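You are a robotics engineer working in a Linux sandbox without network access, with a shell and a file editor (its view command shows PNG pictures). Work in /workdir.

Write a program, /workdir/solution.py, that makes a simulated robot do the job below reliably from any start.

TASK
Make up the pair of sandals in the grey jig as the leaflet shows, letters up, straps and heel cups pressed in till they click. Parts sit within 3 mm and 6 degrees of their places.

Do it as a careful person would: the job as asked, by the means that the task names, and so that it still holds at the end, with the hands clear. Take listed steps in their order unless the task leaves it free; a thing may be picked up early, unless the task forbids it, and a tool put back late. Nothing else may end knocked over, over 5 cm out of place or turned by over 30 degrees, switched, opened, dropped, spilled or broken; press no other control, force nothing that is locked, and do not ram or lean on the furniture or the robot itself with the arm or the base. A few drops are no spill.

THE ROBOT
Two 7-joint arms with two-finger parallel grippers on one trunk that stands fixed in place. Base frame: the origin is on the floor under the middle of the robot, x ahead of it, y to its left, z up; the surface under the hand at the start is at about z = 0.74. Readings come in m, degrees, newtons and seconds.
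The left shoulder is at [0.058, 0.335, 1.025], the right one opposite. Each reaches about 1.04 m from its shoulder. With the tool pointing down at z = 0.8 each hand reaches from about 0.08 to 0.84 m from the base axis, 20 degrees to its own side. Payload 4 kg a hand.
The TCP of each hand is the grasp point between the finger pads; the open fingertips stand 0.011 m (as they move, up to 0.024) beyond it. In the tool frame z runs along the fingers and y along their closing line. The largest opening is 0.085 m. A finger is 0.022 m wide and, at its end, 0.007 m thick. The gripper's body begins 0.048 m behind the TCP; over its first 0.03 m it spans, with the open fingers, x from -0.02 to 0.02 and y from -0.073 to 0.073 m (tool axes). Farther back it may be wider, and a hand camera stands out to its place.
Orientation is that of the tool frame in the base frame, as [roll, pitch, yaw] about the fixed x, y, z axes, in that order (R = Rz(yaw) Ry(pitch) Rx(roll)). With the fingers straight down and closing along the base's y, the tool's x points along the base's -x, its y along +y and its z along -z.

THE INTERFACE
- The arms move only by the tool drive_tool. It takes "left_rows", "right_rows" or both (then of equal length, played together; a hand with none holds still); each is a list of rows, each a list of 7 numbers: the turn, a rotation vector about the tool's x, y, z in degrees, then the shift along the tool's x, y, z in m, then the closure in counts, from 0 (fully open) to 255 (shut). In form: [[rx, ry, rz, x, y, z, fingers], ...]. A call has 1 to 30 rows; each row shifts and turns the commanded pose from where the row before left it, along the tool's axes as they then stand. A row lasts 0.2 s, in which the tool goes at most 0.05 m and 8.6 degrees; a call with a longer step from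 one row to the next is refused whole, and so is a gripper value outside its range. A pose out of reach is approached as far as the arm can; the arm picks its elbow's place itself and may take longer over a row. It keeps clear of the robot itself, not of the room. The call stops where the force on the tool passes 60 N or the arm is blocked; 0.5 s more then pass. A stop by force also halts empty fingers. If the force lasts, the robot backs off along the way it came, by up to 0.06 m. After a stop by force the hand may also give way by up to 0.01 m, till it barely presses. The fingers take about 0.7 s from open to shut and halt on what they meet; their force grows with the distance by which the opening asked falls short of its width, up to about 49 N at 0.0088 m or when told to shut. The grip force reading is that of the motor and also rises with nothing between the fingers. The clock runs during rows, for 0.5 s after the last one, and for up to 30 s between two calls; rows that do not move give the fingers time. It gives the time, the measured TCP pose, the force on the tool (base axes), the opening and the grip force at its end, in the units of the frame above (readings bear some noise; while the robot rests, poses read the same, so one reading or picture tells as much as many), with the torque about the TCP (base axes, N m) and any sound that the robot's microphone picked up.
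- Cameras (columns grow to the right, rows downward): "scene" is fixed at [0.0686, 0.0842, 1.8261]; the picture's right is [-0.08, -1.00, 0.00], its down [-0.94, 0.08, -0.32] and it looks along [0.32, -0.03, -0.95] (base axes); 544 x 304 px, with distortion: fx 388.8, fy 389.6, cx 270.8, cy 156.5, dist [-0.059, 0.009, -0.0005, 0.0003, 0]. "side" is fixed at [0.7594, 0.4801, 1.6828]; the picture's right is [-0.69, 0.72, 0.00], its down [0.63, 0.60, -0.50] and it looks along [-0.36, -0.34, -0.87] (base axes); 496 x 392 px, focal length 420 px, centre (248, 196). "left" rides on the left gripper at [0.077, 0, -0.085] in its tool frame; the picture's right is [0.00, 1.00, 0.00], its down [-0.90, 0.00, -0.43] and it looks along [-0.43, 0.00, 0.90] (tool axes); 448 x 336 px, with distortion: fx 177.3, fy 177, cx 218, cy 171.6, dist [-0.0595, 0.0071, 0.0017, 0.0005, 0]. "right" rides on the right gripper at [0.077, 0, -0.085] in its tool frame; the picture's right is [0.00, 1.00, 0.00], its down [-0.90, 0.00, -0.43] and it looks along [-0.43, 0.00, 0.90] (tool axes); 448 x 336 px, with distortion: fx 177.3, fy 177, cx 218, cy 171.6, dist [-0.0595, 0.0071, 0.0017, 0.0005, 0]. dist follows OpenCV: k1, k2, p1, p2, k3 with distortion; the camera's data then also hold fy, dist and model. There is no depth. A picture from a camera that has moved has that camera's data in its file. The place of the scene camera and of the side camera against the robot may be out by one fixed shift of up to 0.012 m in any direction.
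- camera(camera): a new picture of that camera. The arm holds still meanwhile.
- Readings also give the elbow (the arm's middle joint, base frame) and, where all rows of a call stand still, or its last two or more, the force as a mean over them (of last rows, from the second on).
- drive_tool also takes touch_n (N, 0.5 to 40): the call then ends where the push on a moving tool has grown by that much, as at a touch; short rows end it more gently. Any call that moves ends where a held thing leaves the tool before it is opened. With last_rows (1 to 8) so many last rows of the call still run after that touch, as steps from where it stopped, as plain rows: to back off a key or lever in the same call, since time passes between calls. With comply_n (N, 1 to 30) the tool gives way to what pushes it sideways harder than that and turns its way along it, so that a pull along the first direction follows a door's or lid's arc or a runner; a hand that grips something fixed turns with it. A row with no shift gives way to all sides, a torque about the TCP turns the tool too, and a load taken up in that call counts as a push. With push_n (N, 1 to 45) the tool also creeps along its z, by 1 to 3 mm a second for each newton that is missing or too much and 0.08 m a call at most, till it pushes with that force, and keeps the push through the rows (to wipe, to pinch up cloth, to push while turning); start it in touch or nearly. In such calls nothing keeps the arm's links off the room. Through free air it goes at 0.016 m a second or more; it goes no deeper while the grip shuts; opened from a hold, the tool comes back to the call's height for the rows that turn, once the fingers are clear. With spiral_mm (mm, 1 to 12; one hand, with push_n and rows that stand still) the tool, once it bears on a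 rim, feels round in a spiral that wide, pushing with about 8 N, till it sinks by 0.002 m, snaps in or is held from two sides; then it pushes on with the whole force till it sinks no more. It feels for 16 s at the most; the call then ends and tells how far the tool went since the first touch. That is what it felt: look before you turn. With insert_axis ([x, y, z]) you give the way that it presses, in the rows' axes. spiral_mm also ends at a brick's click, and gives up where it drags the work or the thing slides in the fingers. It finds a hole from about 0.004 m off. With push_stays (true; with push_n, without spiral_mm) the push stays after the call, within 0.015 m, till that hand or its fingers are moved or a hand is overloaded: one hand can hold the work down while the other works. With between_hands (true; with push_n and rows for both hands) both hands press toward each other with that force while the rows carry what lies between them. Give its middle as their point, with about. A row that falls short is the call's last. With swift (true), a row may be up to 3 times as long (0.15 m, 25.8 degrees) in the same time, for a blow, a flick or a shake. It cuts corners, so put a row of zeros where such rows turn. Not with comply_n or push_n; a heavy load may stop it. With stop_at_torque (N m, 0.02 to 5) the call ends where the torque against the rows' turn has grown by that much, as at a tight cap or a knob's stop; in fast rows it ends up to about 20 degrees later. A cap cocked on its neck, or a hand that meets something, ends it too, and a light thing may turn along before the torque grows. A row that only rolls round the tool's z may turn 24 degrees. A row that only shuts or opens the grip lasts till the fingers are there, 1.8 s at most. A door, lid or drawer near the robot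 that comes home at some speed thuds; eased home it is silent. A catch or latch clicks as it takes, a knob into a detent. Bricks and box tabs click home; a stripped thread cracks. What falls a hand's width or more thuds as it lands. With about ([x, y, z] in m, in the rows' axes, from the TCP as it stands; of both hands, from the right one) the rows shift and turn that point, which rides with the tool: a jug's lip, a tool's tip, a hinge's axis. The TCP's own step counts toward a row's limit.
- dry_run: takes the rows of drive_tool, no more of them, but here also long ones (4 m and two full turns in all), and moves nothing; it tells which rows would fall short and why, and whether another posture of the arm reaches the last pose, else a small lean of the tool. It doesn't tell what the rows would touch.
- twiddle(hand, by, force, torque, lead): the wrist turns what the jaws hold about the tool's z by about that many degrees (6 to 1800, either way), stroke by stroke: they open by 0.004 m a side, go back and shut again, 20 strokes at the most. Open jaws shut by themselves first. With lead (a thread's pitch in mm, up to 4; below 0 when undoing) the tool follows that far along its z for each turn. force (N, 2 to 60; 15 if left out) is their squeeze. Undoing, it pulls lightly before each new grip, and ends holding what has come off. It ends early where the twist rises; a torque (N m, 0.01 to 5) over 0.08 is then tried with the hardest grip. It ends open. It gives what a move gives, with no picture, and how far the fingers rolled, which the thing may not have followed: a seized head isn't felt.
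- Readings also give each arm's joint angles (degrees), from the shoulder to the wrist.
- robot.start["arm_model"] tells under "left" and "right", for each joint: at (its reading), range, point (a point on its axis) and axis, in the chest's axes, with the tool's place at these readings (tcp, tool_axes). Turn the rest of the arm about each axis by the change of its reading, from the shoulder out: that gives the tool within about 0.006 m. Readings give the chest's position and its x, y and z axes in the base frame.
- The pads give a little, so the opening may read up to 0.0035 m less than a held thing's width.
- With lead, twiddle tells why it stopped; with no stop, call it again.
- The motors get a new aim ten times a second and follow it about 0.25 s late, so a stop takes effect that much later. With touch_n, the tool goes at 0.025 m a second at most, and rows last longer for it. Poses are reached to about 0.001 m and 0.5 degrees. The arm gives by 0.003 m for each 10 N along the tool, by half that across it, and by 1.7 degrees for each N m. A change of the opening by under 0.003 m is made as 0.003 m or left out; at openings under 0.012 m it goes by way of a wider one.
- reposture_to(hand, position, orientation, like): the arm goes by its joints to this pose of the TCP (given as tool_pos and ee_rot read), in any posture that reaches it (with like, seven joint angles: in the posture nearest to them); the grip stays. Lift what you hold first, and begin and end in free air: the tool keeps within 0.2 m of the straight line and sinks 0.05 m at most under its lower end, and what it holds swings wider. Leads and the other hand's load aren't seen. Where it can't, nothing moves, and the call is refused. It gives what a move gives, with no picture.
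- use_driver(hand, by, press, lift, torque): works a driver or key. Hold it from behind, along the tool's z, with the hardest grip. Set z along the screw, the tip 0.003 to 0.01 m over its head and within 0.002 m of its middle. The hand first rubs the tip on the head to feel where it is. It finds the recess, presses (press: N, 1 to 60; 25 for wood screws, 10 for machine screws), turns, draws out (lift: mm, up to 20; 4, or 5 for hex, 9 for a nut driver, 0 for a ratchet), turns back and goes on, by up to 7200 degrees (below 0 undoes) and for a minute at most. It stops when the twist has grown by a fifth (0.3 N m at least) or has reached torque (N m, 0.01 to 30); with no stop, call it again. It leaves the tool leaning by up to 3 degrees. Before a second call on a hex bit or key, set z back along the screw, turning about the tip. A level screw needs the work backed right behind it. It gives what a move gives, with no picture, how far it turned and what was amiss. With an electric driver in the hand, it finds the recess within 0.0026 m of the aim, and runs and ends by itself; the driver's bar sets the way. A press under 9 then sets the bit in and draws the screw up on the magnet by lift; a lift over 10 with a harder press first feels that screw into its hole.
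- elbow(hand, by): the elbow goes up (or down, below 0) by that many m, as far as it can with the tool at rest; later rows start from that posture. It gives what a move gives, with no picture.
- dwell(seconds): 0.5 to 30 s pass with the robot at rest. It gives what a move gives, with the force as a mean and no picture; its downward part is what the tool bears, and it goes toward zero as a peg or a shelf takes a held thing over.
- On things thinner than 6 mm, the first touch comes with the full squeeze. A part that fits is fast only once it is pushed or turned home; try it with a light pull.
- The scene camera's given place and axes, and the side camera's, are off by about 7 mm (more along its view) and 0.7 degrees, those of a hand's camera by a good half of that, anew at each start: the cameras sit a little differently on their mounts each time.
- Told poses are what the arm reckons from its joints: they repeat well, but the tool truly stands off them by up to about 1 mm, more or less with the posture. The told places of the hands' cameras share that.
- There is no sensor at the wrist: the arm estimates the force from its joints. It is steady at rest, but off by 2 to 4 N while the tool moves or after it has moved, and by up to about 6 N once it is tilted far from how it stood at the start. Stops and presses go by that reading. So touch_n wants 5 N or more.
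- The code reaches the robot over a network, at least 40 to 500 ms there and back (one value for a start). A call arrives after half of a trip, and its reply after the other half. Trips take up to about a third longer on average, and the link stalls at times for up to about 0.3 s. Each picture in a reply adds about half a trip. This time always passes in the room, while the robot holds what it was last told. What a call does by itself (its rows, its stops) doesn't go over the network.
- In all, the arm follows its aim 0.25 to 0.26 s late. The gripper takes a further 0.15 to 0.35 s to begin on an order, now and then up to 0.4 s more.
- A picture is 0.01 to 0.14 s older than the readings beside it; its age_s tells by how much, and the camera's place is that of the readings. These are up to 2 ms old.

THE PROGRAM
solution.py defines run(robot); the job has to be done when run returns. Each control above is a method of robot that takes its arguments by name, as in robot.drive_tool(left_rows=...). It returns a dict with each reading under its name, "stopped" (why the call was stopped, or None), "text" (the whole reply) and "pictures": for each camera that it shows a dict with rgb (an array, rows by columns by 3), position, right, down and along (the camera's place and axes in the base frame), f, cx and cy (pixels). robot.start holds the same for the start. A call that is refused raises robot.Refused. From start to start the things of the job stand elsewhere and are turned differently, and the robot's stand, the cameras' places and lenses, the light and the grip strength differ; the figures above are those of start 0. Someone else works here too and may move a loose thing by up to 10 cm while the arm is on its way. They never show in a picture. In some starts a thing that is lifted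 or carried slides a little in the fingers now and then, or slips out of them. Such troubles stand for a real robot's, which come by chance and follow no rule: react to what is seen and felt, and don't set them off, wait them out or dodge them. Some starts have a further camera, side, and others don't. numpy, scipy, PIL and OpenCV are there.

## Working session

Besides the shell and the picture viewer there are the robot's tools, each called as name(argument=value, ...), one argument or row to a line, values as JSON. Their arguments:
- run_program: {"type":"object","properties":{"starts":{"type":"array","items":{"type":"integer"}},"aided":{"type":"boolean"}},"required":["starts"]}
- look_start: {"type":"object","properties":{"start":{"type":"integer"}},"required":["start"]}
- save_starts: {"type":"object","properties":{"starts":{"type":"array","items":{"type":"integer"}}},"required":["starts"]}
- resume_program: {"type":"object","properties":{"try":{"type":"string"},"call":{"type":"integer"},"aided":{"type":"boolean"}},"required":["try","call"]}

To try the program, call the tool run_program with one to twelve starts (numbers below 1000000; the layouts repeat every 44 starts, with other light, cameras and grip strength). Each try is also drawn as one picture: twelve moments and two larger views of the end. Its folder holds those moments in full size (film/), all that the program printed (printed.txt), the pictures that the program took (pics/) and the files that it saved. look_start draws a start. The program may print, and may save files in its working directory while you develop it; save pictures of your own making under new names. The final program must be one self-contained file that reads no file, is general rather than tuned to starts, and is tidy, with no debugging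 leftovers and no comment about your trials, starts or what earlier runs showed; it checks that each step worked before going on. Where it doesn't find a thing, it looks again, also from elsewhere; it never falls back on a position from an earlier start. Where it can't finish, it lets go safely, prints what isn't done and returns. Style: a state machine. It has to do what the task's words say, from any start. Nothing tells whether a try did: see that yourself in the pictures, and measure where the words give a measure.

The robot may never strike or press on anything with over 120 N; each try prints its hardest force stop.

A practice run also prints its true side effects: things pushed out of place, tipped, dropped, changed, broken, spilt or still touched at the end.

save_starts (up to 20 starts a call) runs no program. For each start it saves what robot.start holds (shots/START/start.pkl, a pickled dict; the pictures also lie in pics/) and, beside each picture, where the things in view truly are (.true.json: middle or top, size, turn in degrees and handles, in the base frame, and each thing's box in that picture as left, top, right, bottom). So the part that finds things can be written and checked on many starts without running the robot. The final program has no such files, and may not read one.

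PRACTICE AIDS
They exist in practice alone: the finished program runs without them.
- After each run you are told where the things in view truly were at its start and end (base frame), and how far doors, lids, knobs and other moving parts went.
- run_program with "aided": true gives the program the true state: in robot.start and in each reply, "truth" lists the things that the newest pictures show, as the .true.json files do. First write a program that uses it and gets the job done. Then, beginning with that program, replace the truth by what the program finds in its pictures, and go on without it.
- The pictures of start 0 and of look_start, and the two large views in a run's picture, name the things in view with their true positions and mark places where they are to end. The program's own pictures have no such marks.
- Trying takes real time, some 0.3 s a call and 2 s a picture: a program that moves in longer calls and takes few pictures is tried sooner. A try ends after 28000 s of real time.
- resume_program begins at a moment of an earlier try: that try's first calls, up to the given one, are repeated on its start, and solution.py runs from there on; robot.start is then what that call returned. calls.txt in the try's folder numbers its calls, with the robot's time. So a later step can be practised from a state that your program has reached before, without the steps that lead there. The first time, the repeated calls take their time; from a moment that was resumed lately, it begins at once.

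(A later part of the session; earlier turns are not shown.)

run_program(
  starts=[39,28,12,43,2,14,17,22,24,27,32,15],
  aided=true,
)

```text
start 39: the program ran to its end; ended at 1131 s after 858 calls; force stops 0; side effects: none; picture: runs/024_start39/film.png
truly, at the start (base frame, m): left sandal outsole middle [0.635, 0.1, 0.77], turned 0.0 degrees; left sandal midsole middle [0.633, 0.195, 0.763], turned 0.0 degrees; left sandal footbed middle [0.635, 0.304, 0.764], turned 0.0 degrees; orange heel cushion middle [0.499, 0.378, 0.745], turned -58.0 degrees; right sandal outsole middle [0.635, -0.28, 0.77], turned 0.0 degrees; right sandal midsole middle [0.626, -0.369, 0.763], turned -2.0 degrees; right sandal footbed middle [0.635, -0.484, 0.764], turned 0.0 degrees; orange heel cushion middle [0.416, -0.543, 0.745], turned 170.0 degrees; red strap middle [0.445, -0.036, 0.747], turned -23.0 degrees; yellow strap middle [0.417, 0.358, 0.747], turned -70.0 degrees; blue strap middle [0.473, 0.188, 0.775], turned -90.0 degrees; green heel cup middle [0.473, 0.255, 0.768], turned -90.0 degrees; red strap middle [0.437, -0.298, 0.764], turned -147.0 degrees; yellow strap middle [0.404, -0.171, 0.747], turned 176.0 degrees; blue strap middle [0.473, -0.372, 0.775], turned -90.0 degrees; green heel cup middle [0.473, -0.435, 0.768], turned -90.0 degrees
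truly, at the end (base frame, m): left sandal outsole middle [0.585, -0.028, 0.762], turned 0.0 degrees; left sandal midsole middle [0.585, -0.028, 0.761], turned 0.0 degrees; left sandal footbed middle [0.585, -0.028, 0.768], turned 0.0 degrees; orange heel cushion middle [0.522, -0.029, 0.769], turned -87.0 degrees; right sandal outsole middle [0.586, -0.151, 0.762], turned 0.0 degrees; right sandal midsole middle [0.586, -0.151, 0.761], turned -1.0 degrees; right sandal footbed middle [0.586, -0.151, 0.768], turned -1.0 degrees; orange heel cushion middle [0.522, -0.15, 0.769], turned -159.0 degrees; red strap middle [0.631, -0.028, 0.776], turned 180.0 degrees; yellow strap middle [0.598, -0.028, 0.781], turned 180.0 degrees; blue strap middle [0.565, -0.028, 0.785], turned 0.0 degrees; green heel cup middle [0.521, -0.028, 0.778], turned 0.0 degrees; red strap middle [0.632, -0.151, 0.776], turned 179.0 degrees; yellow strap middle [0.599, -0.151, 0.781], turned 179.0 degrees; blue strap middle [0.566, -0.151, 0.785], turned 179.0 degrees; green heel cup middle [0.522, -0.151, 0.778], turned 0.0 degrees
LEFT: None pics 146 time 1130.5 cpu 74 tries [2, 2, 2, 2, 2, 2, 2, 2, 2, 2, 2, 2, 2, 2, 2, 2]

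start 28: the program ran to its end; ended at 1228 s after 987 calls; force stops 0; side effects: none; picture: runs/024_start28/film.png
truly, at the start (base frame, m): left sandal outsole middle [0.685, 0.1, 0.77], turned 0.0 degrees; left sandal midsole middle [0.685, 0.202, 0.763], turned 0.0 degrees; left sandal footbed middle [0.685, 0.304, 0.764], turned 0.0 degrees; orange heel cushion middle [0.471, 0.286, 0.745], turned -119.0 degrees; right sandal outsole middle [0.685, -0.28, 0.77], turned 0.0 degrees; right sandal midsole middle [0.685, -0.382, 0.763], turned 0.0 degrees; right sandal footbed middle [0.684, -0.476, 0.764], turned 4.0 degrees; orange heel cushion middle [0.568, -0.276, 0.751], turned 82.0 degrees; red strap middle [0.517, -0.029, 0.756], turned 9.0 degrees; yellow strap middle [0.738, 0.389, 0.747], turned -29.0 degrees; blue strap middle [0.523, 0.188, 0.775], turned -90.0 degrees; green heel cup middle [0.571, 0.387, 0.764], turned 38.0 degrees; red strap middle [0.476, -0.258, 0.753], turned 162.0 degrees; yellow strap middle [0.482, -0.203, 0.747], turned -14.0 degrees; blue strap middle [0.523, -0.372, 0.775], turned -90.0 degrees; green heel cup middle [0.523, -0.435, 0.768], turned -90.0 degrees
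truly, at the end (base frame, m): left sandal outsole middle [0.634, -0.028, 0.762], turned 0.0 degrees; left sandal midsole middle [0.634, -0.028, 0.761], turned 0.0 degrees; left sandal footbed middle [0.634, -0.028, 0.768], turned 0.0 degrees; orange heel cushion middle [0.571, -0.028, 0.769], turned -117.0 degrees; right sandal outsole middle [0.635, -0.151, 0.762], turned 0.0 degrees; right sandal midsole middle [0.636, -0.151, 0.761], turned 0.0 degrees; right sandal footbed middle [0.636, -0.151, 0.768], turned 0.0 degrees; orange heel cushion middle [0.568, -0.276, 0.751], turned 82.0 degrees; red strap middle [0.522, 0.094, 0.762], turned 46.0 degrees; yellow strap middle [0.738, 0.389, 0.747], turned -29.0 degrees; blue strap middle [0.523, 0.188, 0.775], turned -90.0 degrees; green heel cup middle [0.571, 0.387, 0.764], turned 38.0 degrees; red strap middle [0.476, -0.258, 0.753], turned 162.0 degrees; yellow strap middle [0.482, -0.203, 0.747], turned -14.0 degrees; blue strap middle [0.523, -0.372, 0.775], turned -90.0 degrees; green heel cup middle [0.523, -0.435, 0.768], turned -90.0 degrees
LEFT: cushion of the right sandal pics 251 time 1227.4 cpu 195 tries [3, 2, 2, 2, 2, 2, 2, 14, 0, 0, 0, 0, 0, 0, 0, 0]

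start 12: the program ran to its end; ended at 1210 s after 891 calls; force stops 0; side effects: none; picture: runs/024_start12/film.png
truly, at the start (base frame, m): left sandal outsole middle [0.635, 0.2, 0.77], turned 0.0 degrees; left sandal midsole middle [0.635, 0.302, 0.763], turned 0.0 degrees; left sandal footbed middle [0.633, 0.402, 0.764], turned 1.0 degrees; orange heel cushion middle [0.432, 0.147, 0.745], turned -155.0 degrees; right sandal outsole middle [0.635, -0.18, 0.77], turned 0.0 degrees; right sandal midsole middle [0.63, -0.278, 0.763], turned -4.0 degrees; right sandal footbed middle [0.634, -0.373, 0.763], turned 3.0 degrees; orange heel cushion middle [0.417, -0.315, 0.745], turned -91.0 degrees; red strap middle [0.531, 0.285, 0.759], turned -159.0 degrees; yellow strap middle [0.539, 0.483, 0.747], turned 153.0 degrees; blue strap middle [0.473, 0.288, 0.775], turned -90.0 degrees; green heel cup middle [0.473, 0.355, 0.768], turned -90.0 degrees; red strap middle [0.435, -0.086, 0.747], turned -164.0 degrees; yellow strap middle [0.439, 0.026, 0.747], turned 148.0 degrees; blue strap middle [0.473, -0.272, 0.775], turned -90.0 degrees; green heel cup middle [0.473, -0.335, 0.768], turned -90.0 degrees
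truly, at the end (base frame, m): left sandal outsole middle [0.586, 0.072, 0.762], turned 0.0 degrees; left sandal midsole middle [0.586, 0.072, 0.761], turned 0.0 degrees; left sandal footbed middle [0.586, 0.072, 0.768], turned 0.0 degrees; orange heel cushion middle [0.523, 0.072, 0.769], turned -134.0 degrees; right sandal outsole middle [0.586, -0.051, 0.762], turned 0.0 degrees; right sandal midsole middle [0.586, -0.051, 0.761], turned 0.0 degrees; right sandal footbed middle [0.586, -0.051, 0.768], turned 0.0 degrees; orange heel cushion middle [0.523, -0.05, 0.769], turned -77.0 degrees; red strap middle [0.632, 0.072, 0.776], turned 180.0 degrees; yellow strap middle [0.599, 0.072, 0.781], turned -180.0 degrees; blue strap middle [0.566, 0.072, 0.785], turned 0.0 degrees; green heel cup middle [0.522, 0.072, 0.778], turned 0.0 degrees; red strap middle [0.632, -0.051, 0.776], turned 180.0 degrees; yellow strap middle [0.599, -0.051, 0.781], turned 179.0 degrees; blue strap middle [0.566, -0.051, 0.785], turned 180.0 degrees; green heel cup middle [0.522, -0.051, 0.778], turned -1.0 degrees
LEFT: None pics 156 time 1210.3 cpu 89 tries [2, 2, 3, 2, 2, 2, 2, 2, 3, 2, 2, 2, 2, 2, 2, 2]

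start 43: the program ran to its end; ended at 1116 s after 985 calls; force stops 0; side effects: none; picture: runs/024_start43/film.png
truly, at the start (base frame, m): left sandal outsole middle [0.535, 0.15, 0.77], turned 0.0 degrees; left sandal midsole middle [0.535, 0.252, 0.763], turned 0.0 degrees; left sandal footbed middle [0.534, 0.338, 0.762], turned -1.0 degrees; orange heel cushion middle [0.503, -0.014, 0.757], turned -69.0 degrees; right sandal outsole middle [0.535, -0.23, 0.77], turned 0.0 degrees; right sandal midsole middle [0.535, -0.332, 0.763], turned 0.0 degrees; right sandal footbed middle [0.535, -0.434, 0.764], turned 0.0 degrees; orange heel cushion middle [0.313, -0.488, 0.745], turned -19.0 degrees; red strap middle [0.341, -0.055, 0.747], turned -68.0 degrees; yellow strap middle [0.355, 0.044, 0.753], turned -180.0 degrees; blue strap middle [0.373, 0.238, 0.775], turned -90.0 degrees; green heel cup middle [0.373, 0.305, 0.768], turned -90.0 degrees; red strap middle [0.639, -0.54, 0.747], turned 55.0 degrees; yellow strap middle [0.334, -0.146, 0.747], turned -42.0 degrees; blue strap middle [0.373, -0.322, 0.775], turned -90.0 degrees; green heel cup middle [0.373, -0.385, 0.768], turned -90.0 degrees
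truly, at the end (base frame, m): left sandal outsole middle [0.486, 0.022, 0.762], turned 0.0 degrees; left sandal midsole middle [0.486, 0.022, 0.761], turned 0.0 degrees; left sandal footbed middle [0.486, 0.022, 0.768], turned 0.0 degrees; orange heel cushion middle [0.423, 0.021, 0.769], turned -75.0 degrees; right sandal outsole middle [0.485, -0.101, 0.762], turned 0.0 degrees; right sandal midsole middle [0.485, -0.101, 0.761], turned 0.0 degrees; right sandal footbed middle [0.485, -0.101, 0.768], turned 0.0 degrees; orange heel cushion middle [0.423, -0.101, 0.769], turned 13.0 degrees; red strap middle [0.532, 0.022, 0.776], turned -179.0 degrees; yellow strap middle [0.499, 0.022, 0.781], turned -180.0 degrees; blue strap middle [0.466, 0.022, 0.785], turned 0.0 degrees; green heel cup middle [0.422, 0.021, 0.778], turned 0.0 degrees; red strap middle [0.531, -0.101, 0.776], turned -179.0 degrees; yellow strap middle [0.498, -0.101, 0.781], turned -179.0 degrees; blue strap middle [0.465, -0.101, 0.785], turned -180.0 degrees; green heel cup middle [0.421, -0.101, 0.778], turned 0.0 degrees
LEFT: None pics 175 time 1116.2 cpu 85 tries [4, 2, 2, 2, 2, 2, 2, 2, 2, 4, 2, 2, 2, 2, 2, 2]

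start 2: the program ran to its end; ended at 1132 s after 949 calls; force stops 0; side effects: none; picture: runs/024_start2/film.png
truly, at the start (base frame, m): left sandal outsole middle [0.585, 0.25, 0.77], turned 0.0 degrees; left sandal midsole middle [0.585, 0.352, 0.763], turned 0.0 degrees; left sandal footbed middle [0.585, 0.454, 0.764], turned 0.0 degrees; orange heel cushion middle [0.358, 0.171, 0.745], turned -61.0 degrees; right sandal outsole middle [0.585, -0.13, 0.77], turned 0.0 degrees; right sandal midsole middle [0.585, -0.232, 0.763], turned 0.0 degrees; right sandal footbed middle [0.585, -0.334, 0.764], turned 0.0 degrees; orange heel cushion middle [0.486, -0.147, 0.745], turned -76.0 degrees; red strap middle [0.674, 0.142, 0.75], turned 5.0 degrees; yellow strap middle [0.349, 0.342, 0.747], turned -175.0 degrees; blue strap middle [0.423, 0.338, 0.775], turned -90.0 degrees; green heel cup middle [0.423, 0.528, 0.764], turned -103.0 degrees; red strap middle [0.389, 0.096, 0.747], turned 125.0 degrees; yellow strap middle [0.427, 0.033, 0.759], turned -163.0 degrees; blue strap middle [0.423, -0.222, 0.775], turned -90.0 degrees; green heel cup middle [0.423, -0.285, 0.768], turned -90.0 degrees
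truly, at the end (base frame, m): left sandal outsole middle [0.535, 0.123, 0.762], turned 0.0 degrees; left sandal midsole middle [0.536, 0.123, 0.761], turned 0.0 degrees; left sandal footbed middle [0.536, 0.123, 0.768], turned 0.0 degrees; orange heel cushion middle [0.472, 0.123, 0.769], turned -45.0 degrees; right sandal outsole middle [0.535, -0.001, 0.762], turned 0.0 degrees; right sandal midsole middle [0.535, -0.001, 0.761], turned 0.0 degrees; right sandal footbed middle [0.535, -0.001, 0.768], turned 0.0 degrees; orange heel cushion middle [0.472, 0.0, 0.769], turned -63.0 degrees; red strap middle [0.581, 0.122, 0.776], turned 180.0 degrees; yellow strap middle [0.548, 0.123, 0.781], turned -180.0 degrees; blue strap middle [0.515, 0.123, 0.785], turned -1.0 degrees; green heel cup middle [0.471, 0.123, 0.778], turned 0.0 degrees; red strap middle [0.581, -0.001, 0.776], turned -180.0 degrees; yellow strap middle [0.548, -0.001, 0.781], turned -1.0 degrees; blue strap middle [0.515, -0.001, 0.785], turned -180.0 degrees; green heel cup middle [0.471, -0.001, 0.778], turned 0.0 degrees
LEFT: None pics 171 time 1131.6 cpu 84 tries [2, 3, 2, 2, 2, 2, 2, 2, 3, 2, 3, 2, 2, 2, 2, 2]

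start 14: the program ran to its end; ended at 1096 s after 970 calls; force stops 0; side effects: none; picture: runs/024_start14/film.png
truly, at the start (base frame, m): left sandal outsole middle [0.535, 0.15, 0.77], turned 0.0 degrees; left sandal midsole middle [0.535, 0.252, 0.763], turned 0.0 degrees; left sandal footbed middle [0.535, 0.348, 0.764], turned -1.0 degrees; orange heel cushion middle [0.309, 0.369, 0.745], turned -180.0 degrees; right sandal outsole middle [0.535, -0.23, 0.77], turned 0.0 degrees; right sandal midsole middle [0.535, -0.332, 0.763], turned 0.0 degrees; right sandal footbed middle [0.534, -0.428, 0.764], turned 2.0 degrees; orange heel cushion middle [0.367, -0.278, 0.76], turned 114.0 degrees; red strap middle [0.331, 0.29, 0.762], turned 176.0 degrees; yellow strap middle [0.373, 0.189, 0.77], turned -90.0 degrees; blue strap middle [0.373, 0.238, 0.775], turned -90.0 degrees; green heel cup middle [0.348, 0.438, 0.764], turned 146.0 degrees; red strap middle [0.31, -0.447, 0.747], turned 165.0 degrees; yellow strap middle [0.337, -0.361, 0.766], turned -6.0 degrees; blue strap middle [0.373, -0.322, 0.775], turned -90.0 degrees; green heel cup middle [0.373, -0.385, 0.768], turned -90.0 degrees
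truly, at the end (base frame, m): left sandal outsole middle [0.486, 0.022, 0.762], turned 0.0 degrees; left sandal midsole middle [0.486, 0.022, 0.761], turned 0.0 degrees; left sandal footbed middle [0.486, 0.022, 0.768], turned 0.0 degrees; orange heel cushion middle [0.423, 0.022, 0.769], turned 149.0 degrees; right sandal outsole middle [0.484, -0.102, 0.762], turned 1.0 degrees; right sandal midsole middle [0.485, -0.101, 0.761], turned 1.0 degrees; right sandal footbed middle [0.485, -0.101, 0.768], turned 1.0 degrees; orange heel cushion middle [0.421, -0.101, 0.769], turned 117.0 degrees; red strap middle [0.532, 0.022, 0.776], turned 180.0 degrees; yellow strap middle [0.499, 0.022, 0.781], turned 1.0 degrees; blue strap middle [0.466, 0.022, 0.785], turned 0.0 degrees; green heel cup middle [0.422, 0.022, 0.778], turned 1.0 degrees; red strap middle [0.53, -0.101, 0.776], turned -179.0 degrees; yellow strap middle [0.497, -0.101, 0.781], turned 1.0 degrees; blue strap middle [0.464, -0.102, 0.785], turned -179.0 degrees; green heel cup middle [0.42, -0.102, 0.778], turned 1.0 degrees
LEFT: None pics 173 time 1095.8 cpu 96 tries [2, 2, 2, 2, 2, 2, 2, 2, 3, 3, 2, 4, 2, 2, 2, 2]

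start 17: the program ran to its end; ended at 1773 s after 1478 calls; force stops 0; side effects: none; picture: runs/024_start17/film.png
truly, at the start (base frame, m): left sandal outsole middle [0.535, 0.3, 0.77], turned 0.0 degrees; left sandal midsole middle [0.535, 0.402, 0.763], turned 0.0 degrees; left sandal footbed middle [0.535, 0.504, 0.764], turned 0.0 degrees; orange heel cushion middle [0.315, 0.561, 0.745], turned -62.0 degrees; right sandal outsole middle [0.535, -0.08, 0.77], turned 0.0 degrees; right sandal midsole middle [0.535, -0.182, 0.763], turned 0.0 degrees; right sandal footbed middle [0.535, -0.284, 0.764], turned 0.0 degrees; orange heel cushion middle [0.322, -0.237, 0.749], turned -7.0 degrees; red strap middle [0.429, 0.266, 0.747], turned -136.0 degrees; yellow strap middle [0.413, 0.568, 0.747], turned 26.0 degrees; blue strap middle [0.373, 0.388, 0.775], turned -90.0 degrees; green heel cup middle [0.34, 0.242, 0.764], turned -53.0 degrees; red strap middle [0.336, -0.006, 0.747], turned -71.0 degrees; yellow strap middle [0.353, -0.324, 0.757], turned -120.0 degrees; blue strap middle [0.373, -0.172, 0.775], turned -90.0 degrees; green heel cup middle [0.373, -0.235, 0.768], turned -90.0 degrees
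truly, at the end (base frame, m): left sandal outsole middle [0.485, 0.173, 0.762], turned 0.0 degrees; left sandal midsole middle [0.485, 0.173, 0.761], turned 0.0 degrees; left sandal footbed middle [0.485, 0.173, 0.768], turned 0.0 degrees; orange heel cushion middle [0.422, 0.173, 0.769], turned -104.0 degrees; right sandal outsole middle [0.485, 0.048, 0.762], turned 0.0 degrees; right sandal midsole middle [0.485, 0.048, 0.761], turned -1.0 degrees; right sandal footbed middle [0.485, 0.048, 0.768], turned -1.0 degrees; orange heel cushion middle [0.422, 0.048, 0.769], turned -22.0 degrees; red strap middle [0.531, 0.173, 0.776], turned 180.0 degrees; yellow strap middle [0.498, 0.173, 0.781], turned 179.0 degrees; blue strap middle [0.465, 0.173, 0.785], turned -1.0 degrees; green heel cup middle [0.421, 0.173, 0.778], turned 0.0 degrees; red strap middle [0.531, 0.048, 0.776], turned 0.0 degrees; yellow strap middle [0.498, 0.048, 0.781], turned 179.0 degrees; blue strap middle [0.465, 0.049, 0.785], turned 180.0 degrees; green heel cup middle [0.389, -0.359, 0.757], turned 35.0 degrees
LEFT: heel cup of the right sandal pics 332 time 1772.7 cpu 264 tries [2, 2, 2, 2, 2, 2, 2, 2, 3, 4, 3, 2, 2, 2, 2, 14]

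start 22: the program ran to its end; ended at 1015 s after 875 calls; force stops 0; side effects: none; picture: runs/024_start22/film.png
truly, at the start (base frame, m): left sandal outsole middle [0.585, 0.1, 0.77], turned 0.0 degrees; left sandal midsole middle [0.585, 0.202, 0.763], turned 0.0 degrees; left sandal footbed middle [0.585, 0.304, 0.764], turned 0.0 degrees; orange heel cushion middle [0.416, 0.373, 0.745], turned -168.0 degrees; right sandal outsole middle [0.585, -0.28, 0.77], turned 0.0 degrees; right sandal midsole middle [0.585, -0.382, 0.763], turned 0.0 degrees; right sandal footbed middle [0.585, -0.484, 0.764], turned 0.0 degrees; orange heel cushion middle [0.359, -0.546, 0.745], turned -22.0 degrees; red strap middle [0.679, -0.087, 0.747], turned 166.0 degrees; yellow strap middle [0.603, 0.386, 0.747], turned 93.0 degrees; blue strap middle [0.423, 0.188, 0.775], turned -90.0 degrees; green heel cup middle [0.423, 0.255, 0.768], turned -90.0 degrees; red strap middle [0.394, -0.128, 0.747], turned -31.0 degrees; yellow strap middle [0.423, -0.321, 0.77], turned -90.0 degrees; blue strap middle [0.423, -0.372, 0.775], turned -90.0 degrees; green heel cup middle [0.423, -0.435, 0.768], turned -90.0 degrees
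truly, at the end (base frame, m): left sandal outsole middle [0.535, -0.028, 0.762], turned 0.0 degrees; left sandal midsole middle [0.536, -0.028, 0.761], turned 0.0 degrees; left sandal footbed middle [0.536, -0.028, 0.768], turned 0.0 degrees; orange heel cushion middle [0.473, -0.029, 0.769], turned -175.0 degrees; right sandal outsole middle [0.535, -0.151, 0.762], turned 0.0 degrees; right sandal midsole middle [0.535, -0.151, 0.761], turned 0.0 degrees; right sandal footbed middle [0.535, -0.151, 0.768], turned 0.0 degrees; orange heel cushion middle [0.472, -0.151, 0.769], turned 20.0 degrees; red strap middle [0.581, -0.028, 0.776], turned -180.0 degrees; yellow strap middle [0.548, -0.028, 0.781], turned -180.0 degrees; blue strap middle [0.515, -0.028, 0.785], turned 0.0 degrees; green heel cup middle [0.471, -0.029, 0.778], turned 1.0 degrees; red strap middle [0.581, -0.151, 0.776], turned 180.0 degrees; yellow strap middle [0.548, -0.151, 0.781], turned -180.0 degrees; blue strap middle [0.515, -0.151, 0.785], turned 180.0 degrees; green heel cup middle [0.471, -0.151, 0.778], turned 0.0 degrees
LEFT: None pics 151 time 1014.9 cpu 79 tries [2, 2, 2, 2, 2, 2, 2, 2, 3, 2, 2, 2, 2, 2, 2, 2]

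start 24: the program ran to its end; ended at 1136 s after 919 calls; force stops 0; side effects: none; picture: runs/024_start24/film.png
truly, at the start (base frame, m): left sandal outsole middle [0.635, 0.3, 0.77], turned 0.0 degrees; left sandal midsole middle [0.628, 0.405, 0.763], turned -7.0 degrees; left sandal footbed middle [0.635, 0.504, 0.764], turned 0.0 degrees; orange heel cushion middle [0.601, 0.568, 0.745], turned -21.0 degrees; right sandal outsole middle [0.635, -0.08, 0.77], turned 0.0 degrees; right sandal midsole middle [0.635, -0.182, 0.763], turned 0.0 degrees; right sandal footbed middle [0.63, -0.271, 0.764], turned 1.0 degrees; orange heel cushion middle [0.596, 0.04, 0.757], turned -20.0 degrees; red strap middle [0.43, 0.013, 0.747], turned -49.0 degrees; yellow strap middle [0.483, 0.208, 0.759], turned -50.0 degrees; blue strap middle [0.473, 0.388, 0.775], turned -90.0 degrees; green heel cup middle [0.473, 0.455, 0.768], turned -90.0 degrees; red strap middle [0.473, -0.071, 0.766], turned -90.0 degrees; yellow strap middle [0.473, -0.121, 0.77], turned -90.0 degrees; blue strap middle [0.473, -0.172, 0.775], turned -90.0 degrees; green heel cup middle [0.473, -0.235, 0.768], turned -90.0 degrees
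truly, at the end (base frame, m): left sandal outsole middle [0.585, 0.173, 0.762], turned 0.0 degrees; left sandal midsole middle [0.586, 0.172, 0.761], turned 0.0 degrees; left sandal footbed middle [0.585, 0.173, 0.768], turned 0.0 degrees; orange heel cushion middle [0.523, 0.172, 0.769], turned -76.0 degrees; right sandal outsole middle [0.585, 0.049, 0.762], turned 0.0 degrees; right sandal midsole middle [0.586, 0.049, 0.761], turned 0.0 degrees; right sandal footbed middle [0.586, 0.049, 0.768], turned 0.0 degrees; orange heel cushion middle [0.523, 0.049, 0.77], turned -6.0 degrees; red strap middle [0.631, 0.173, 0.776], turned 179.0 degrees; yellow strap middle [0.598, 0.173, 0.781], turned 1.0 degrees; blue strap middle [0.565, 0.172, 0.785], turned 0.0 degrees; green heel cup middle [0.521, 0.172, 0.778], turned 0.0 degrees; red strap middle [0.631, 0.049, 0.776], turned 180.0 degrees; yellow strap middle [0.598, 0.049, 0.781], turned 180.0 degrees; blue strap middle [0.565, 0.049, 0.785], turned -180.0 degrees; green heel cup middle [0.521, 0.049, 0.778], turned 0.0 degrees
LEFT: None pics 160 time 1135.9 cpu 89 tries [3, 3, 2, 2, 2, 2, 2, 2, 2, 2, 2, 2, 2, 2, 2, 2]

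start 27: the program ran to its end; ended at 1212 s after 1057 calls; force stops 6, the hardest at 80 N; side effects: sd cup r is still touched; sd cup r does not stay where it was left; picture: runs/024_start27/film.png
truly, at the start (base frame, m): left sandal outsole middle [0.685, 0.25, 0.77], turned 0.0 degrees; left sandal midsole middle [0.685, 0.352, 0.763], turned 0.0 degrees; left sandal footbed middle [0.685, 0.454, 0.764], turned 0.0 degrees; orange heel cushion middle [0.608, 0.11, 0.757], turned -18.0 degrees; right sandal outsole middle [0.685, -0.13, 0.77], turned 0.0 degrees; right sandal midsole middle [0.685, -0.232, 0.763], turned 0.0 degrees; right sandal footbed middle [0.675, -0.331, 0.764], turned 5.0 degrees; orange heel cushion middle [0.467, -0.184, 0.745], turned -142.0 degrees; red strap middle [0.456, 0.153, 0.747], turned -179.0 degrees; yellow strap middle [0.486, 0.019, 0.747], turned 63.0 degrees; blue strap middle [0.523, 0.338, 0.775], turned -90.0 degrees; green heel cup middle [0.523, 0.405, 0.768], turned -90.0 degrees; red strap middle [0.706, -0.064, 0.759], turned -94.0 degrees; yellow strap middle [0.523, -0.171, 0.77], turned -90.0 degrees; blue strap middle [0.523, -0.222, 0.775], turned -90.0 degrees; green heel cup middle [0.508, -0.062, 0.764], turned -94.0 degrees
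truly, at the end (base frame, m): left sandal outsole middle [0.636, 0.123, 0.762], turned 0.0 degrees; left sandal midsole middle [0.636, 0.123, 0.761], turned 0.0 degrees; left sandal footbed middle [0.636, 0.123, 0.768], turned 0.0 degrees; orange heel cushion middle [0.573, 0.124, 0.769], turned -19.0 degrees; right sandal outsole middle [0.636, -0.002, 0.762], turned 0.0 degrees; right sandal midsole middle [0.636, -0.002, 0.761], turned 0.0 degrees; right sandal footbed middle [0.636, -0.002, 0.768], turned 0.0 degrees; orange heel cushion middle [0.573, -0.001, 0.769], turned -150.0 degrees; red strap middle [0.682, -0.002, 0.776], turned 180.0 degrees; yellow strap middle [0.649, 0.123, 0.781], turned -180.0 degrees; blue strap middle [0.523, 0.338, 0.775], turned -90.0 degrees; green heel cup middle [0.523, 0.405, 0.768], turned -90.0 degrees; red strap middle [0.682, 0.123, 0.776], turned 0.0 degrees; yellow strap middle [0.587, -0.135, 0.766], turned -141.0 degrees; blue strap middle [0.523, -0.223, 0.774], turned -90.0 degrees; green heel cup middle [0.342, -0.532, 1.013], turned -28.0 degrees
LEFT: yellow strap of the right sandal pics 208 time 1211.9 cpu 132 tries [3, 3, 2, 4, 2, 3, 2, 2, 2, 2, 6, 14, 0, 0, 0, 0]

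start 32: the program ran to its end; ended at 1196 s after 915 calls; force stops 0; side effects: none; picture: runs/024_start32/film.png
truly, at the start (base frame, m): left sandal outsole middle [0.535, 0.3, 0.77], turned 0.0 degrees; left sandal midsole middle [0.535, 0.402, 0.763], turned 0.0 degrees; left sandal footbed middle [0.532, 0.497, 0.764], turned 3.0 degrees; orange heel cushion middle [0.428, 0.573, 0.745], turned -38.0 degrees; right sandal outsole middle [0.535, -0.08, 0.77], turned 0.0 degrees; right sandal midsole middle [0.535, -0.182, 0.763], turned 0.0 degrees; right sandal footbed middle [0.535, -0.284, 0.764], turned 0.0 degrees; orange heel cushion middle [0.361, -0.056, 0.76], turned -84.0 degrees; red strap middle [0.373, 0.289, 0.766], turned -90.0 degrees; yellow strap middle [0.339, 0.155, 0.75], turned 174.0 degrees; blue strap middle [0.373, 0.388, 0.775], turned -90.0 degrees; green heel cup middle [0.373, 0.455, 0.768], turned -90.0 degrees; red strap middle [0.341, 0.011, 0.747], turned -6.0 degrees; yellow strap middle [0.328, 0.072, 0.747], turned -154.0 degrees; blue strap middle [0.373, -0.172, 0.775], turned -90.0 degrees; green heel cup middle [0.373, -0.235, 0.768], turned -90.0 degrees
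truly, at the end (base frame, m): left sandal outsole middle [0.485, 0.173, 0.762], turned 0.0 degrees; left sandal midsole middle [0.485, 0.173, 0.761], turned 0.0 degrees; left sandal footbed middle [0.485, 0.173, 0.768], turned 0.0 degrees; orange heel cushion middle [0.422, 0.173, 0.769], turned -96.0 degrees; right sandal outsole middle [0.486, 0.048, 0.762], turned -1.0 degrees; right sandal midsole middle [0.486, 0.048, 0.761], turned -1.0 degrees; right sandal footbed middle [0.486, 0.048, 0.768], turned 0.0 degrees; orange heel cushion middle [0.423, 0.049, 0.769], turned -99.0 degrees; red strap middle [0.531, 0.173, 0.776], turned 0.0 degrees; yellow strap middle [0.498, 0.173, 0.781], turned -180.0 degrees; blue strap middle [0.465, 0.173, 0.785], turned 1.0 degrees; green heel cup middle [0.421, 0.173, 0.778], turned 0.0 degrees; red strap middle [0.532, 0.048, 0.776], turned 180.0 degrees; yellow strap middle [0.499, 0.048, 0.781], turned 180.0 degrees; blue strap middle [0.466, 0.048, 0.785], turned -180.0 degrees; green heel cup middle [0.422, 0.049, 0.778], turned 0.0 degrees
LEFT: None pics 160 time 1195.4 cpu 87 tries [2, 2, 3, 2, 2, 2, 2, 2, 2, 3, 2, 2, 2, 2, 2, 2]

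start 15: the program ran to its end; ended at 894 s after 684 calls; force stops 0; side effects: none; picture: runs/024_start15/film.png
truly, at the start (base frame, m): left sandal outsole middle [0.685, 0.1, 0.77], turned 0.0 degrees; left sandal midsole middle [0.676, 0.212, 0.763], turned -2.0 degrees; left sandal footbed middle [0.678, 0.301, 0.764], turned 1.0 degrees; orange heel cushion middle [0.677, 0.364, 0.745], turned -175.0 degrees; right sandal outsole middle [0.685, -0.28, 0.77], turned 0.0 degrees; right sandal midsole middle [0.685, -0.382, 0.763], turned 0.0 degrees; right sandal footbed middle [0.683, -0.47, 0.763], turned 0.0 degrees; orange heel cushion middle [0.482, -0.196, 0.745], turned 32.0 degrees; red strap middle [0.461, -0.029, 0.747], turned 144.0 degrees; yellow strap middle [0.595, 0.378, 0.747], turned 16.0 degrees; blue strap middle [0.523, 0.188, 0.775], turned -90.0 degrees; green heel cup middle [0.523, 0.255, 0.768], turned -90.0 degrees; red strap middle [0.457, -0.126, 0.747], turned -165.0 degrees; yellow strap middle [0.523, -0.321, 0.77], turned -90.0 degrees; blue strap middle [0.523, -0.372, 0.775], turned -90.0 degrees; green heel cup middle [0.523, -0.435, 0.768], turned -90.0 degrees
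truly, at the end (base frame, m): left sandal outsole middle [0.636, -0.027, 0.762], turned 0.0 degrees; left sandal midsole middle [0.636, -0.027, 0.761], turned -1.0 degrees; left sandal footbed middle [0.636, -0.027, 0.768], turned -1.0 degrees; orange heel cushion middle [0.573, -0.026, 0.769], turned 147.0 degrees; right sandal outsole middle [0.635, -0.152, 0.762], turned 0.0 degrees; right sandal midsole middle [0.636, -0.152, 0.761], turned 0.0 degrees; right sandal footbed middle [0.636, -0.153, 0.768], turned 0.0 degrees; orange heel cushion middle [0.572, -0.152, 0.769], turned 19.0 degrees; red strap middle [0.682, -0.028, 0.776], turned 180.0 degrees; yellow strap middle [0.649, -0.027, 0.782], turned 180.0 degrees; blue strap middle [0.523, 0.188, 0.775], turned -90.0 degrees; green heel cup middle [0.523, 0.255, 0.768], turned -90.0 degrees; red strap middle [0.681, -0.152, 0.776], turned 180.0 degrees; yellow strap middle [0.523, -0.321, 0.77], turned -90.0 degrees; blue strap middle [0.523, -0.372, 0.775], turned -90.0 degrees; green heel cup middle [0.523, -0.435, 0.768], turned -90.0 degrees
LEFT: yellow strap of the left sandal pics 124 time 893.2 cpu 75 tries [2, 2, 2, 2, 2, 3, 2, 2, 2, 2, 3, 0, 0, 0, 0, 0]
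```

```bash
cd /workdir; tools/L 024_start15 655 999 | grep -v "^CARRY\|^ALIGN\|^LOWER\|^APPROACH" | cut -c1-220 | tail -28; echo ------; tools/S 024_start28 "cushion r" 200 -s | grep -v "refit.*\(strap\|cup\)" | head -14 | cut -c1-170
```

```text
 #655 dry: left hand would fall short: row 2, 3 (row 2: joint 7 at its end (1 is at the shoulder); short by 0.074 m and 0.0 degrees; another posture of the arm reaches the last pose)
 #656 dry: left hand would fall short: row 2, 3, 4, 5, 6, 11, 12 (row 2: joint 7 at its end (1 is at the shoulder); short by 0.008 m and 34.0 degrees; another posture of the arm reaches the last pose)
 #657 dry: left hand would fall short: row 2, 3 (row 2: joint 7 at its end (1 is at the shoulder); short by 0.053 m and 0.0 degrees; another posture of the arm reaches the last pose)
 #658 dry: left hand would fall short: row 2, 3, 4, 5, 6, 11, 12 (row 2: joint 7 at its end (1 is at the shoulder); short by 0.007 m and 34.0 degrees; another posture of the arm reaches the last pose)
CHOOSE [yellow strap l] 
PRESS [yellow strap l] yellow strap [12.4 61.9 34.2] r[-0. -0.3 -179.7]
 #659 dry: left hand would fall short: row 2, 3, 4 (row 2: joint 7 at its end (1 is at the shoulder); short by 0.062 m and 0.0 degrees; another posture of the arm reaches the last pose)
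 #660 dry: left hand would fall short: row 2, 3, 4, 5, 6, 11, 12, 13 (row 2: joint 7 at its end (1 is at the shoulder); short by 0.007 m and 34.0 degrees; another posture of the arm reaches the last p
SURVEY [yellow strap l] yellow strap [12.4 61.9 34.2] r[-0. -0.3 -179.7]
 #662 872s l dr14 [-119.1 540.2 136.6] t0 h-40 w85.3 g0 F[0. -0. -1.] j7 -75 
 #665 876s l dr8 [-118.4 348.9 129.2] t0 h-40 w85.3 g0 F[-0. 1. 1.] j7 -97 
 #668 879s l dr8 [-119.7 159.9 130.5] t0 h-40 w85.3 g0 F[-0. 1. 1.] j7 -123 
 #671 881s l dr6 [45.5 160.2 117.1] t15 h-40 w85.3 g0 F[-0. -1. 1.] j7 -128 
 #674 884s l dr8 [44. 350.2 117.8] t15 h-40 w85.3 g0 F[-0. -0. -1.] j7 -101 
 #677 887s l dr8 [45.8 539.4 132.3] t15 h-40 w85.3 g0 F[0. 0. -0.] j7 -84 
 #680 891s l dr14 [-304.7 629. 301.4] t0 h-0 w85.3 g0 F[-1. 1. 1.] j7 -90 
 #681 reposture_to REFUSED it found no way there; nothing moved
The robot refused a call: it found no way there; nothing moved
FINISH [yellow strap l] yellow strap [12.4 61.9 34.2] r[-0. -0.3 -179.7]
 #683 893s l dr3 [-304.1 628.9 300.3] t0 h0 w85.3 g0 F[-0. 1. 1.] j7 -90 
 #684 reposture_to REFUSED it found no way there; nothing moved
The robot refused a call: it found no way there; nothing moved
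Not done: yellow strap l
Not done: yellow strap r
Not done: blue strap l
Not done: blue strap r
Not done: heel cup l
Not done: heel cup r
------
CHOOSE [cushion r] 
 cpu 8s
SURVEY [cushion r] cushion [-68. -186.6 11.2] r[126.5 0.2 -123. ]
 refit cushion True sup 0.90 n3 moved 0.3/11 -> [-68. -186.4 11.2] r[-117.1 4.8 132.4] err [-0.1 0.2 0.5]
 parts 16 bench [636.1 -89.7 739.5] leaflet [186. -204. 450. 296.]
CHOOSE [cushion r] 
 cpu 7s
SURVEY [cushion r] cushion [-68. -186.4 11.2] r[-117.1 4.8 132.4]
 refit cushion True sup 0.94 n4 moved 1.1/1 -> [-67.9 -187.3 10.6] r[-117.4 4. 133.9] err [0.1 -0.9 -1. ]
 parts 16 bench [636.1 -89.7 739.5] leaflet [186. -204. 450. 296.]
CHOOSE [cushion r] 
 cpu 7s
SURVEY [cushion r] cushion [-67.9 -187.3 10.6] r[-117.4 4. 133.9]
 refit cushion True sup 0.85 n4 moved 0.9/6 -> [-68. -186.6 11.1] r[116.2 -11.9 -134.4] err [-0.1 -0.1 0.4]
```

```bash
cd /workdir; tools/S 024_start17 "heel cup r" 22 -s | cut -c1-190; echo -----; tools/S 024_start27 "yellow strap l" 300 -s | grep -v "refit.*\(blue\|cup\)" | head -60 | cut -c1-170
```

```text
CHOOSE [heel cup r] 
 plan FIT heel cup right c0.2 w44+12 d-0.0 [-112.5 -352.7 45.3] t0 h90 > [-56. -62. 55.1] t0 h180
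 refit heel cup True sup 0.74 n3 moved 0.2/0 -> [-112.7 -364.5 21.9] r[0.4 0.4 -90.2] err [0.3 1.2 0.5]
 plan FIT heel cup right c0.2 w44+12 d-0.0 [-112.6 -352.7 45.1] t1 h90 > [-56. -62. 55.1] t0 h180
PICK
 #955 1132s r dr4 [-112.2 -353.4 70.2] t1 h89 w32.4 g2 F[2. 0. -1.]  4  the held thing left the tool; 
RELEASE
INSPECT [heel cup r] heel cup [-112.2 -365.2 45.6] r[0.6 0.4 -90.3]
 refit heel cup False sup 0.00 n3 moved 0.0/0 -> [-112.2 -365.2 45.6] r[0.6 0.4 -90.3] err [-15.1 124.5 35.2]
CHOOSE [heel cup r] 
 cpu 12s
SURVEY [heel cup r] heel cup [-79.3 -457.4 15.8] r[163.1 52.2 -29.5]
 refit heel cup True sup 0.81 n2 moved 0.7/2 -> [-79.2 -457.2 15.7] r[161.4 53.2 -31.5] err [0.9 -0.9 0.3]
 parts 16 bench [486.2 109.8 739.5] leaflet [178. -232. 450. 268.]
CHOOSE [heel cup r] 
 cpu 14s
SURVEY [heel cup r] heel cup [-79.2 -457.2 15.7] r[161.4 53.2 -31.5]
 refit heel cup True sup 0.87 n3 moved 0.5/3 -> [-79.1 -457.1 16.4] r[164.2 52.3 -29.3] err [0.7 0.2 1.1]
 parts 16 bench [486.2 109.8 739.5] leaflet [178. -232. 450. 268.]
CHOOSE [heel cup r] 
 cpu 14s
SURVEY [heel cup r] heel cup [-79.1 -457.1 16.4] r[164.2 52.3 -29.3]
-----
CHOOSE [yellow strap l] 
 plan FIT yellow strap right c2.6 w7+12 d6.8 [-172.1 -49.5 25.9] t35 h91 > [-5.3 39.3 55.4] t55 h-178
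 refit yellow strap True sup 0.66 n3 moved 1.7/1 -> [-150.4 -32.4 7.7] r[68.1 -70.5 68.6] err [-1.3 -0.8 0.2]
 plan FIT yellow strap right c2.6 w7+12 d6.8 [-173.7 -48.5 25.7] t35 h92 > [-5.3 39.3 55.4] t55 h-178
PICK
RELEASE
INSPECT [yellow strap l] yellow strap [-150.4 -32.4 7.7] r[68.1 -70.5 68.6]
 refit yellow strap True sup 0.61 n3 moved 5.7/2 -> [-147.2 -27.7 7.9] r[66.6 -71.5 68.3] err [20.8 -25.1 0.4]
CHOOSE [yellow strap l] 
 plan FIT yellow strap right c2.9 w9+12 d2.6 [-170.3 -46.3 27.1] t30 h-89 > [-6.8 40.2 54.3] t60 h2
 refit yellow strap False sup 0.01 n3 moved 0.0/0 -> [-147.2 -27.7 7.9] r[66.6 -71.5 68.3] err [20.8 -25.1 0.4]
CHOOSE [yellow strap l] 
 plan FIT yellow strap right c2.1 w54+12 d0.7 [-158.9 -14.9 22.7] t30 h-14 > [-1.4 62. 51.4] t60 h-0
 refit yellow strap True sup 0.90 n2 moved 2.2/0 -> [-175.4 -9. 7.6] r[119.7 -15. 119.6] err [0.9 -0.2 0.2]
 #760 832s r dr3 [-141. -10.3 70.7] t30 h-14 w10.4 g0 F[-0. 3. -3.]  3  the force on the tool passed stops so far: 1, the hardest at 62 N | 
CHOOSE [yellow strap l] 
 plan FIT yellow strap left c2.1 w54+12 d0.2 [-156.8 -13.7 22.9] t30 h-14 > [-2.3 62. 51.4] t60 h-0
 refit yellow strap True sup 0.77 n3 moved 23.7/1 -> [-165.3 -30.4 6.5] r[119.7 -15. 120.4] err [1.5 -0.3 -0. ]
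CHOOSE [yellow strap l] 
 plan FIT yellow strap left c2.4 w54+12 d-0.0 [-146.2 -35.2 22.9] t30 h-14 > [-3.3 62. 51.8] t60 h-0
 refit yellow strap True sup 0.80 n3 moved 0.8/1 -> [-164.8 -30.8 6.9] r[118.9 -15.1 120.4] err [2. -0.7 0.5]
 plan FIT yellow strap left c2.3 w54+12 d0.2 [-146.3 -35.5 22.4] t29 h-14 > [-2.3 62. 51.4] t60 h-0
PICK
 hold sup 0.67 slid [0. 0.1 0. ] rot [-0.1 -0.2 0.2] -> [-165.3 -30.3 30.9] r[118.7 -15.1 120.2] err [1.5 -1.3 0.5]
 hold sup 0.79 slid [1. -0.1 0.1] rot [0.1 -6.5 0.2] -> [14.3 61.1 56.7] r[10. -0.2 179.4] err [0. -1.8 3.4]
 goal off [-0.6 -0.1 -0. ] r[-0. 0. -0.]
 hold sup 0.86 slid [-0. 0.1 0. ] rot [-0.1 -0.1 0.2] -> [11.6 61.8 54.2] r[0.7 -0.3 179.8] err [-0.5 -2.1 2.9]
 goal off [-0.6 -0.6 -0. ] r[0. 0. 0.]
RELEASE
INSPECT [yellow strap l] yellow strap [12.2 62.1 36.2] r[-0.2 -0. 179.9]
 refit yellow strap True sup 0.92 n3 moved 2.6/2 -> [13.8 62.8 34.5] r[-0.9 -3.1 -179.4] err [1.7 -0.9 1.2]
CHOOSE [yellow strap l] 
PRESS
 #819 899s l dr6 {P22} [13.9 63. 89.7] t0 h-0 w0.0 g41 F[-6. 3. 21.] heard: snap | stops so far: 1, the hardest at 62 N
CHOOSE [yellow strap r] 
 plan FIT yellow strap right c0.3 w54+12 d-0.0 [-111.9 -233.3 45.2] t8 h90 > [12. -62. 54.2] t5 h0
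 refit yellow strap True sup 0.88 n2 moved 1.3/3 -> [-113.1 -231.5 22.1] r[2.7 0.3 88.9] err [-0.7 -1. -0.1]
 #833 916s r dr3 [-108.2 -233.4 97.7] t7 h89 w12.4 g0 F[-2. -1. 2.]  3  the force on the tool passed stops so far: 2, the hardest at 80 N | 
CHOOSE [yellow strap r] 
 plan FIT yellow strap right c0.4 w54+12 d-0.0 [-112.4 -231.1 44.4] t4 h-91 > [12. -62. 54.2] t5 h-0
 refit yellow strap True sup 0.89 n2 moved 3.6/7 -> [-112.9 -233.3 24.6] r[9.5 -3.2 91.1] err [-0.2 -1.8 2.2]
 #843 933s r dr3 [-101.9 -231.3 96.5] t4 h-88 w12.4 g0 F[0. 0. -1.]  3  the force on the tool passed stops so far: 3, the hardest at 80 N | 
CHOOSE [yellow strap r] 
 plan FIT yellow strap right c0.4 w54+12 d0.2 [-111.4 -232.3 46.4] t12 h92 > [8.9 -62. 53.7] t20 h-180
 refit yellow strap True sup 0.96 n2 moved 3.1/5 -> [-113.1 -230.5 23.3] r[6.4 -7.2 90.2] err [-0. 1. 1.]
 #853 953s r dr4 [-117.6 -220. 97.1] t16 h91 w12.8 g0 F[-1. -0. -0.]  4  the force on the tool passed stops so far: 4, the hardest at 80 N | 
CHOOSE [yellow strap r] 
 plan FIT yellow strap right c0.7 w54+12 d-0.0 [-113.3 -235.9 44.8] t19 h-90 > [10.9 -62. 54.1] t10 h180
 refit yellow strap True sup 0.92 n2 moved 3.2/17 -> [-112.3 -229.8 23.3] r[-6. 6.6 90. ] err [-0.1 -1.9 1. ]
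 #863 971s r dr3 [-114.6 -245.4 77. ] t19 h-89 w12.8 g0 F[-0. 1. 1.]  3  the force on the tool passed stops so far: 5, the hardest at 80 N | 
CHOOSE [yellow strap r] 
 plan FIT yellow strap right c0.7 w54+12 d0.8 [-112.2 -221.9 43.5] t33 h90 > [8. -62. 54.] t25 h-180
 refit yellow strap False sup 0.01 n3 moved 0.0/0 -> [-112.3 -229.8 23.3] r[-6. 6.6 90. ] err [-17.1 -2.9 9. ]
CHOOSE [yellow strap r] 
 plan FIT yellow strap right c2.0 w54+12 d3.1 [-97.3 -216. 36.8] t40 h99 > [-1.2 -62. 52.9] t50 h0
 refit yellow strap False sup 0.02 n2 moved 0.0/0 -> [-94.6 -233.5 22.6] r[-75.9 65. 76.3] err [-21.7 13.2 5.2]
CHOOSE [yellow strap r] 
 plan FIT yellow strap right c2.2 w54+12 d-0.0 [-69.8 -228.6 33.7] t28 h-83 > [-1.5 -62. 52.5] t55 h-180
 refit yellow strap True sup 0.75 n1 moved 2.6/1 -> [-74.3 -248.1 16. ] r[-67.8 -46. -60.1] err [0.1 -1.5 0.3]
 plan FIT yellow strap right c2.3 w54+6 d-0.0 [-68.8 -231.3 33.8] t29 h-83 > [-1.5 -62. 52.5] t55 h-180
```

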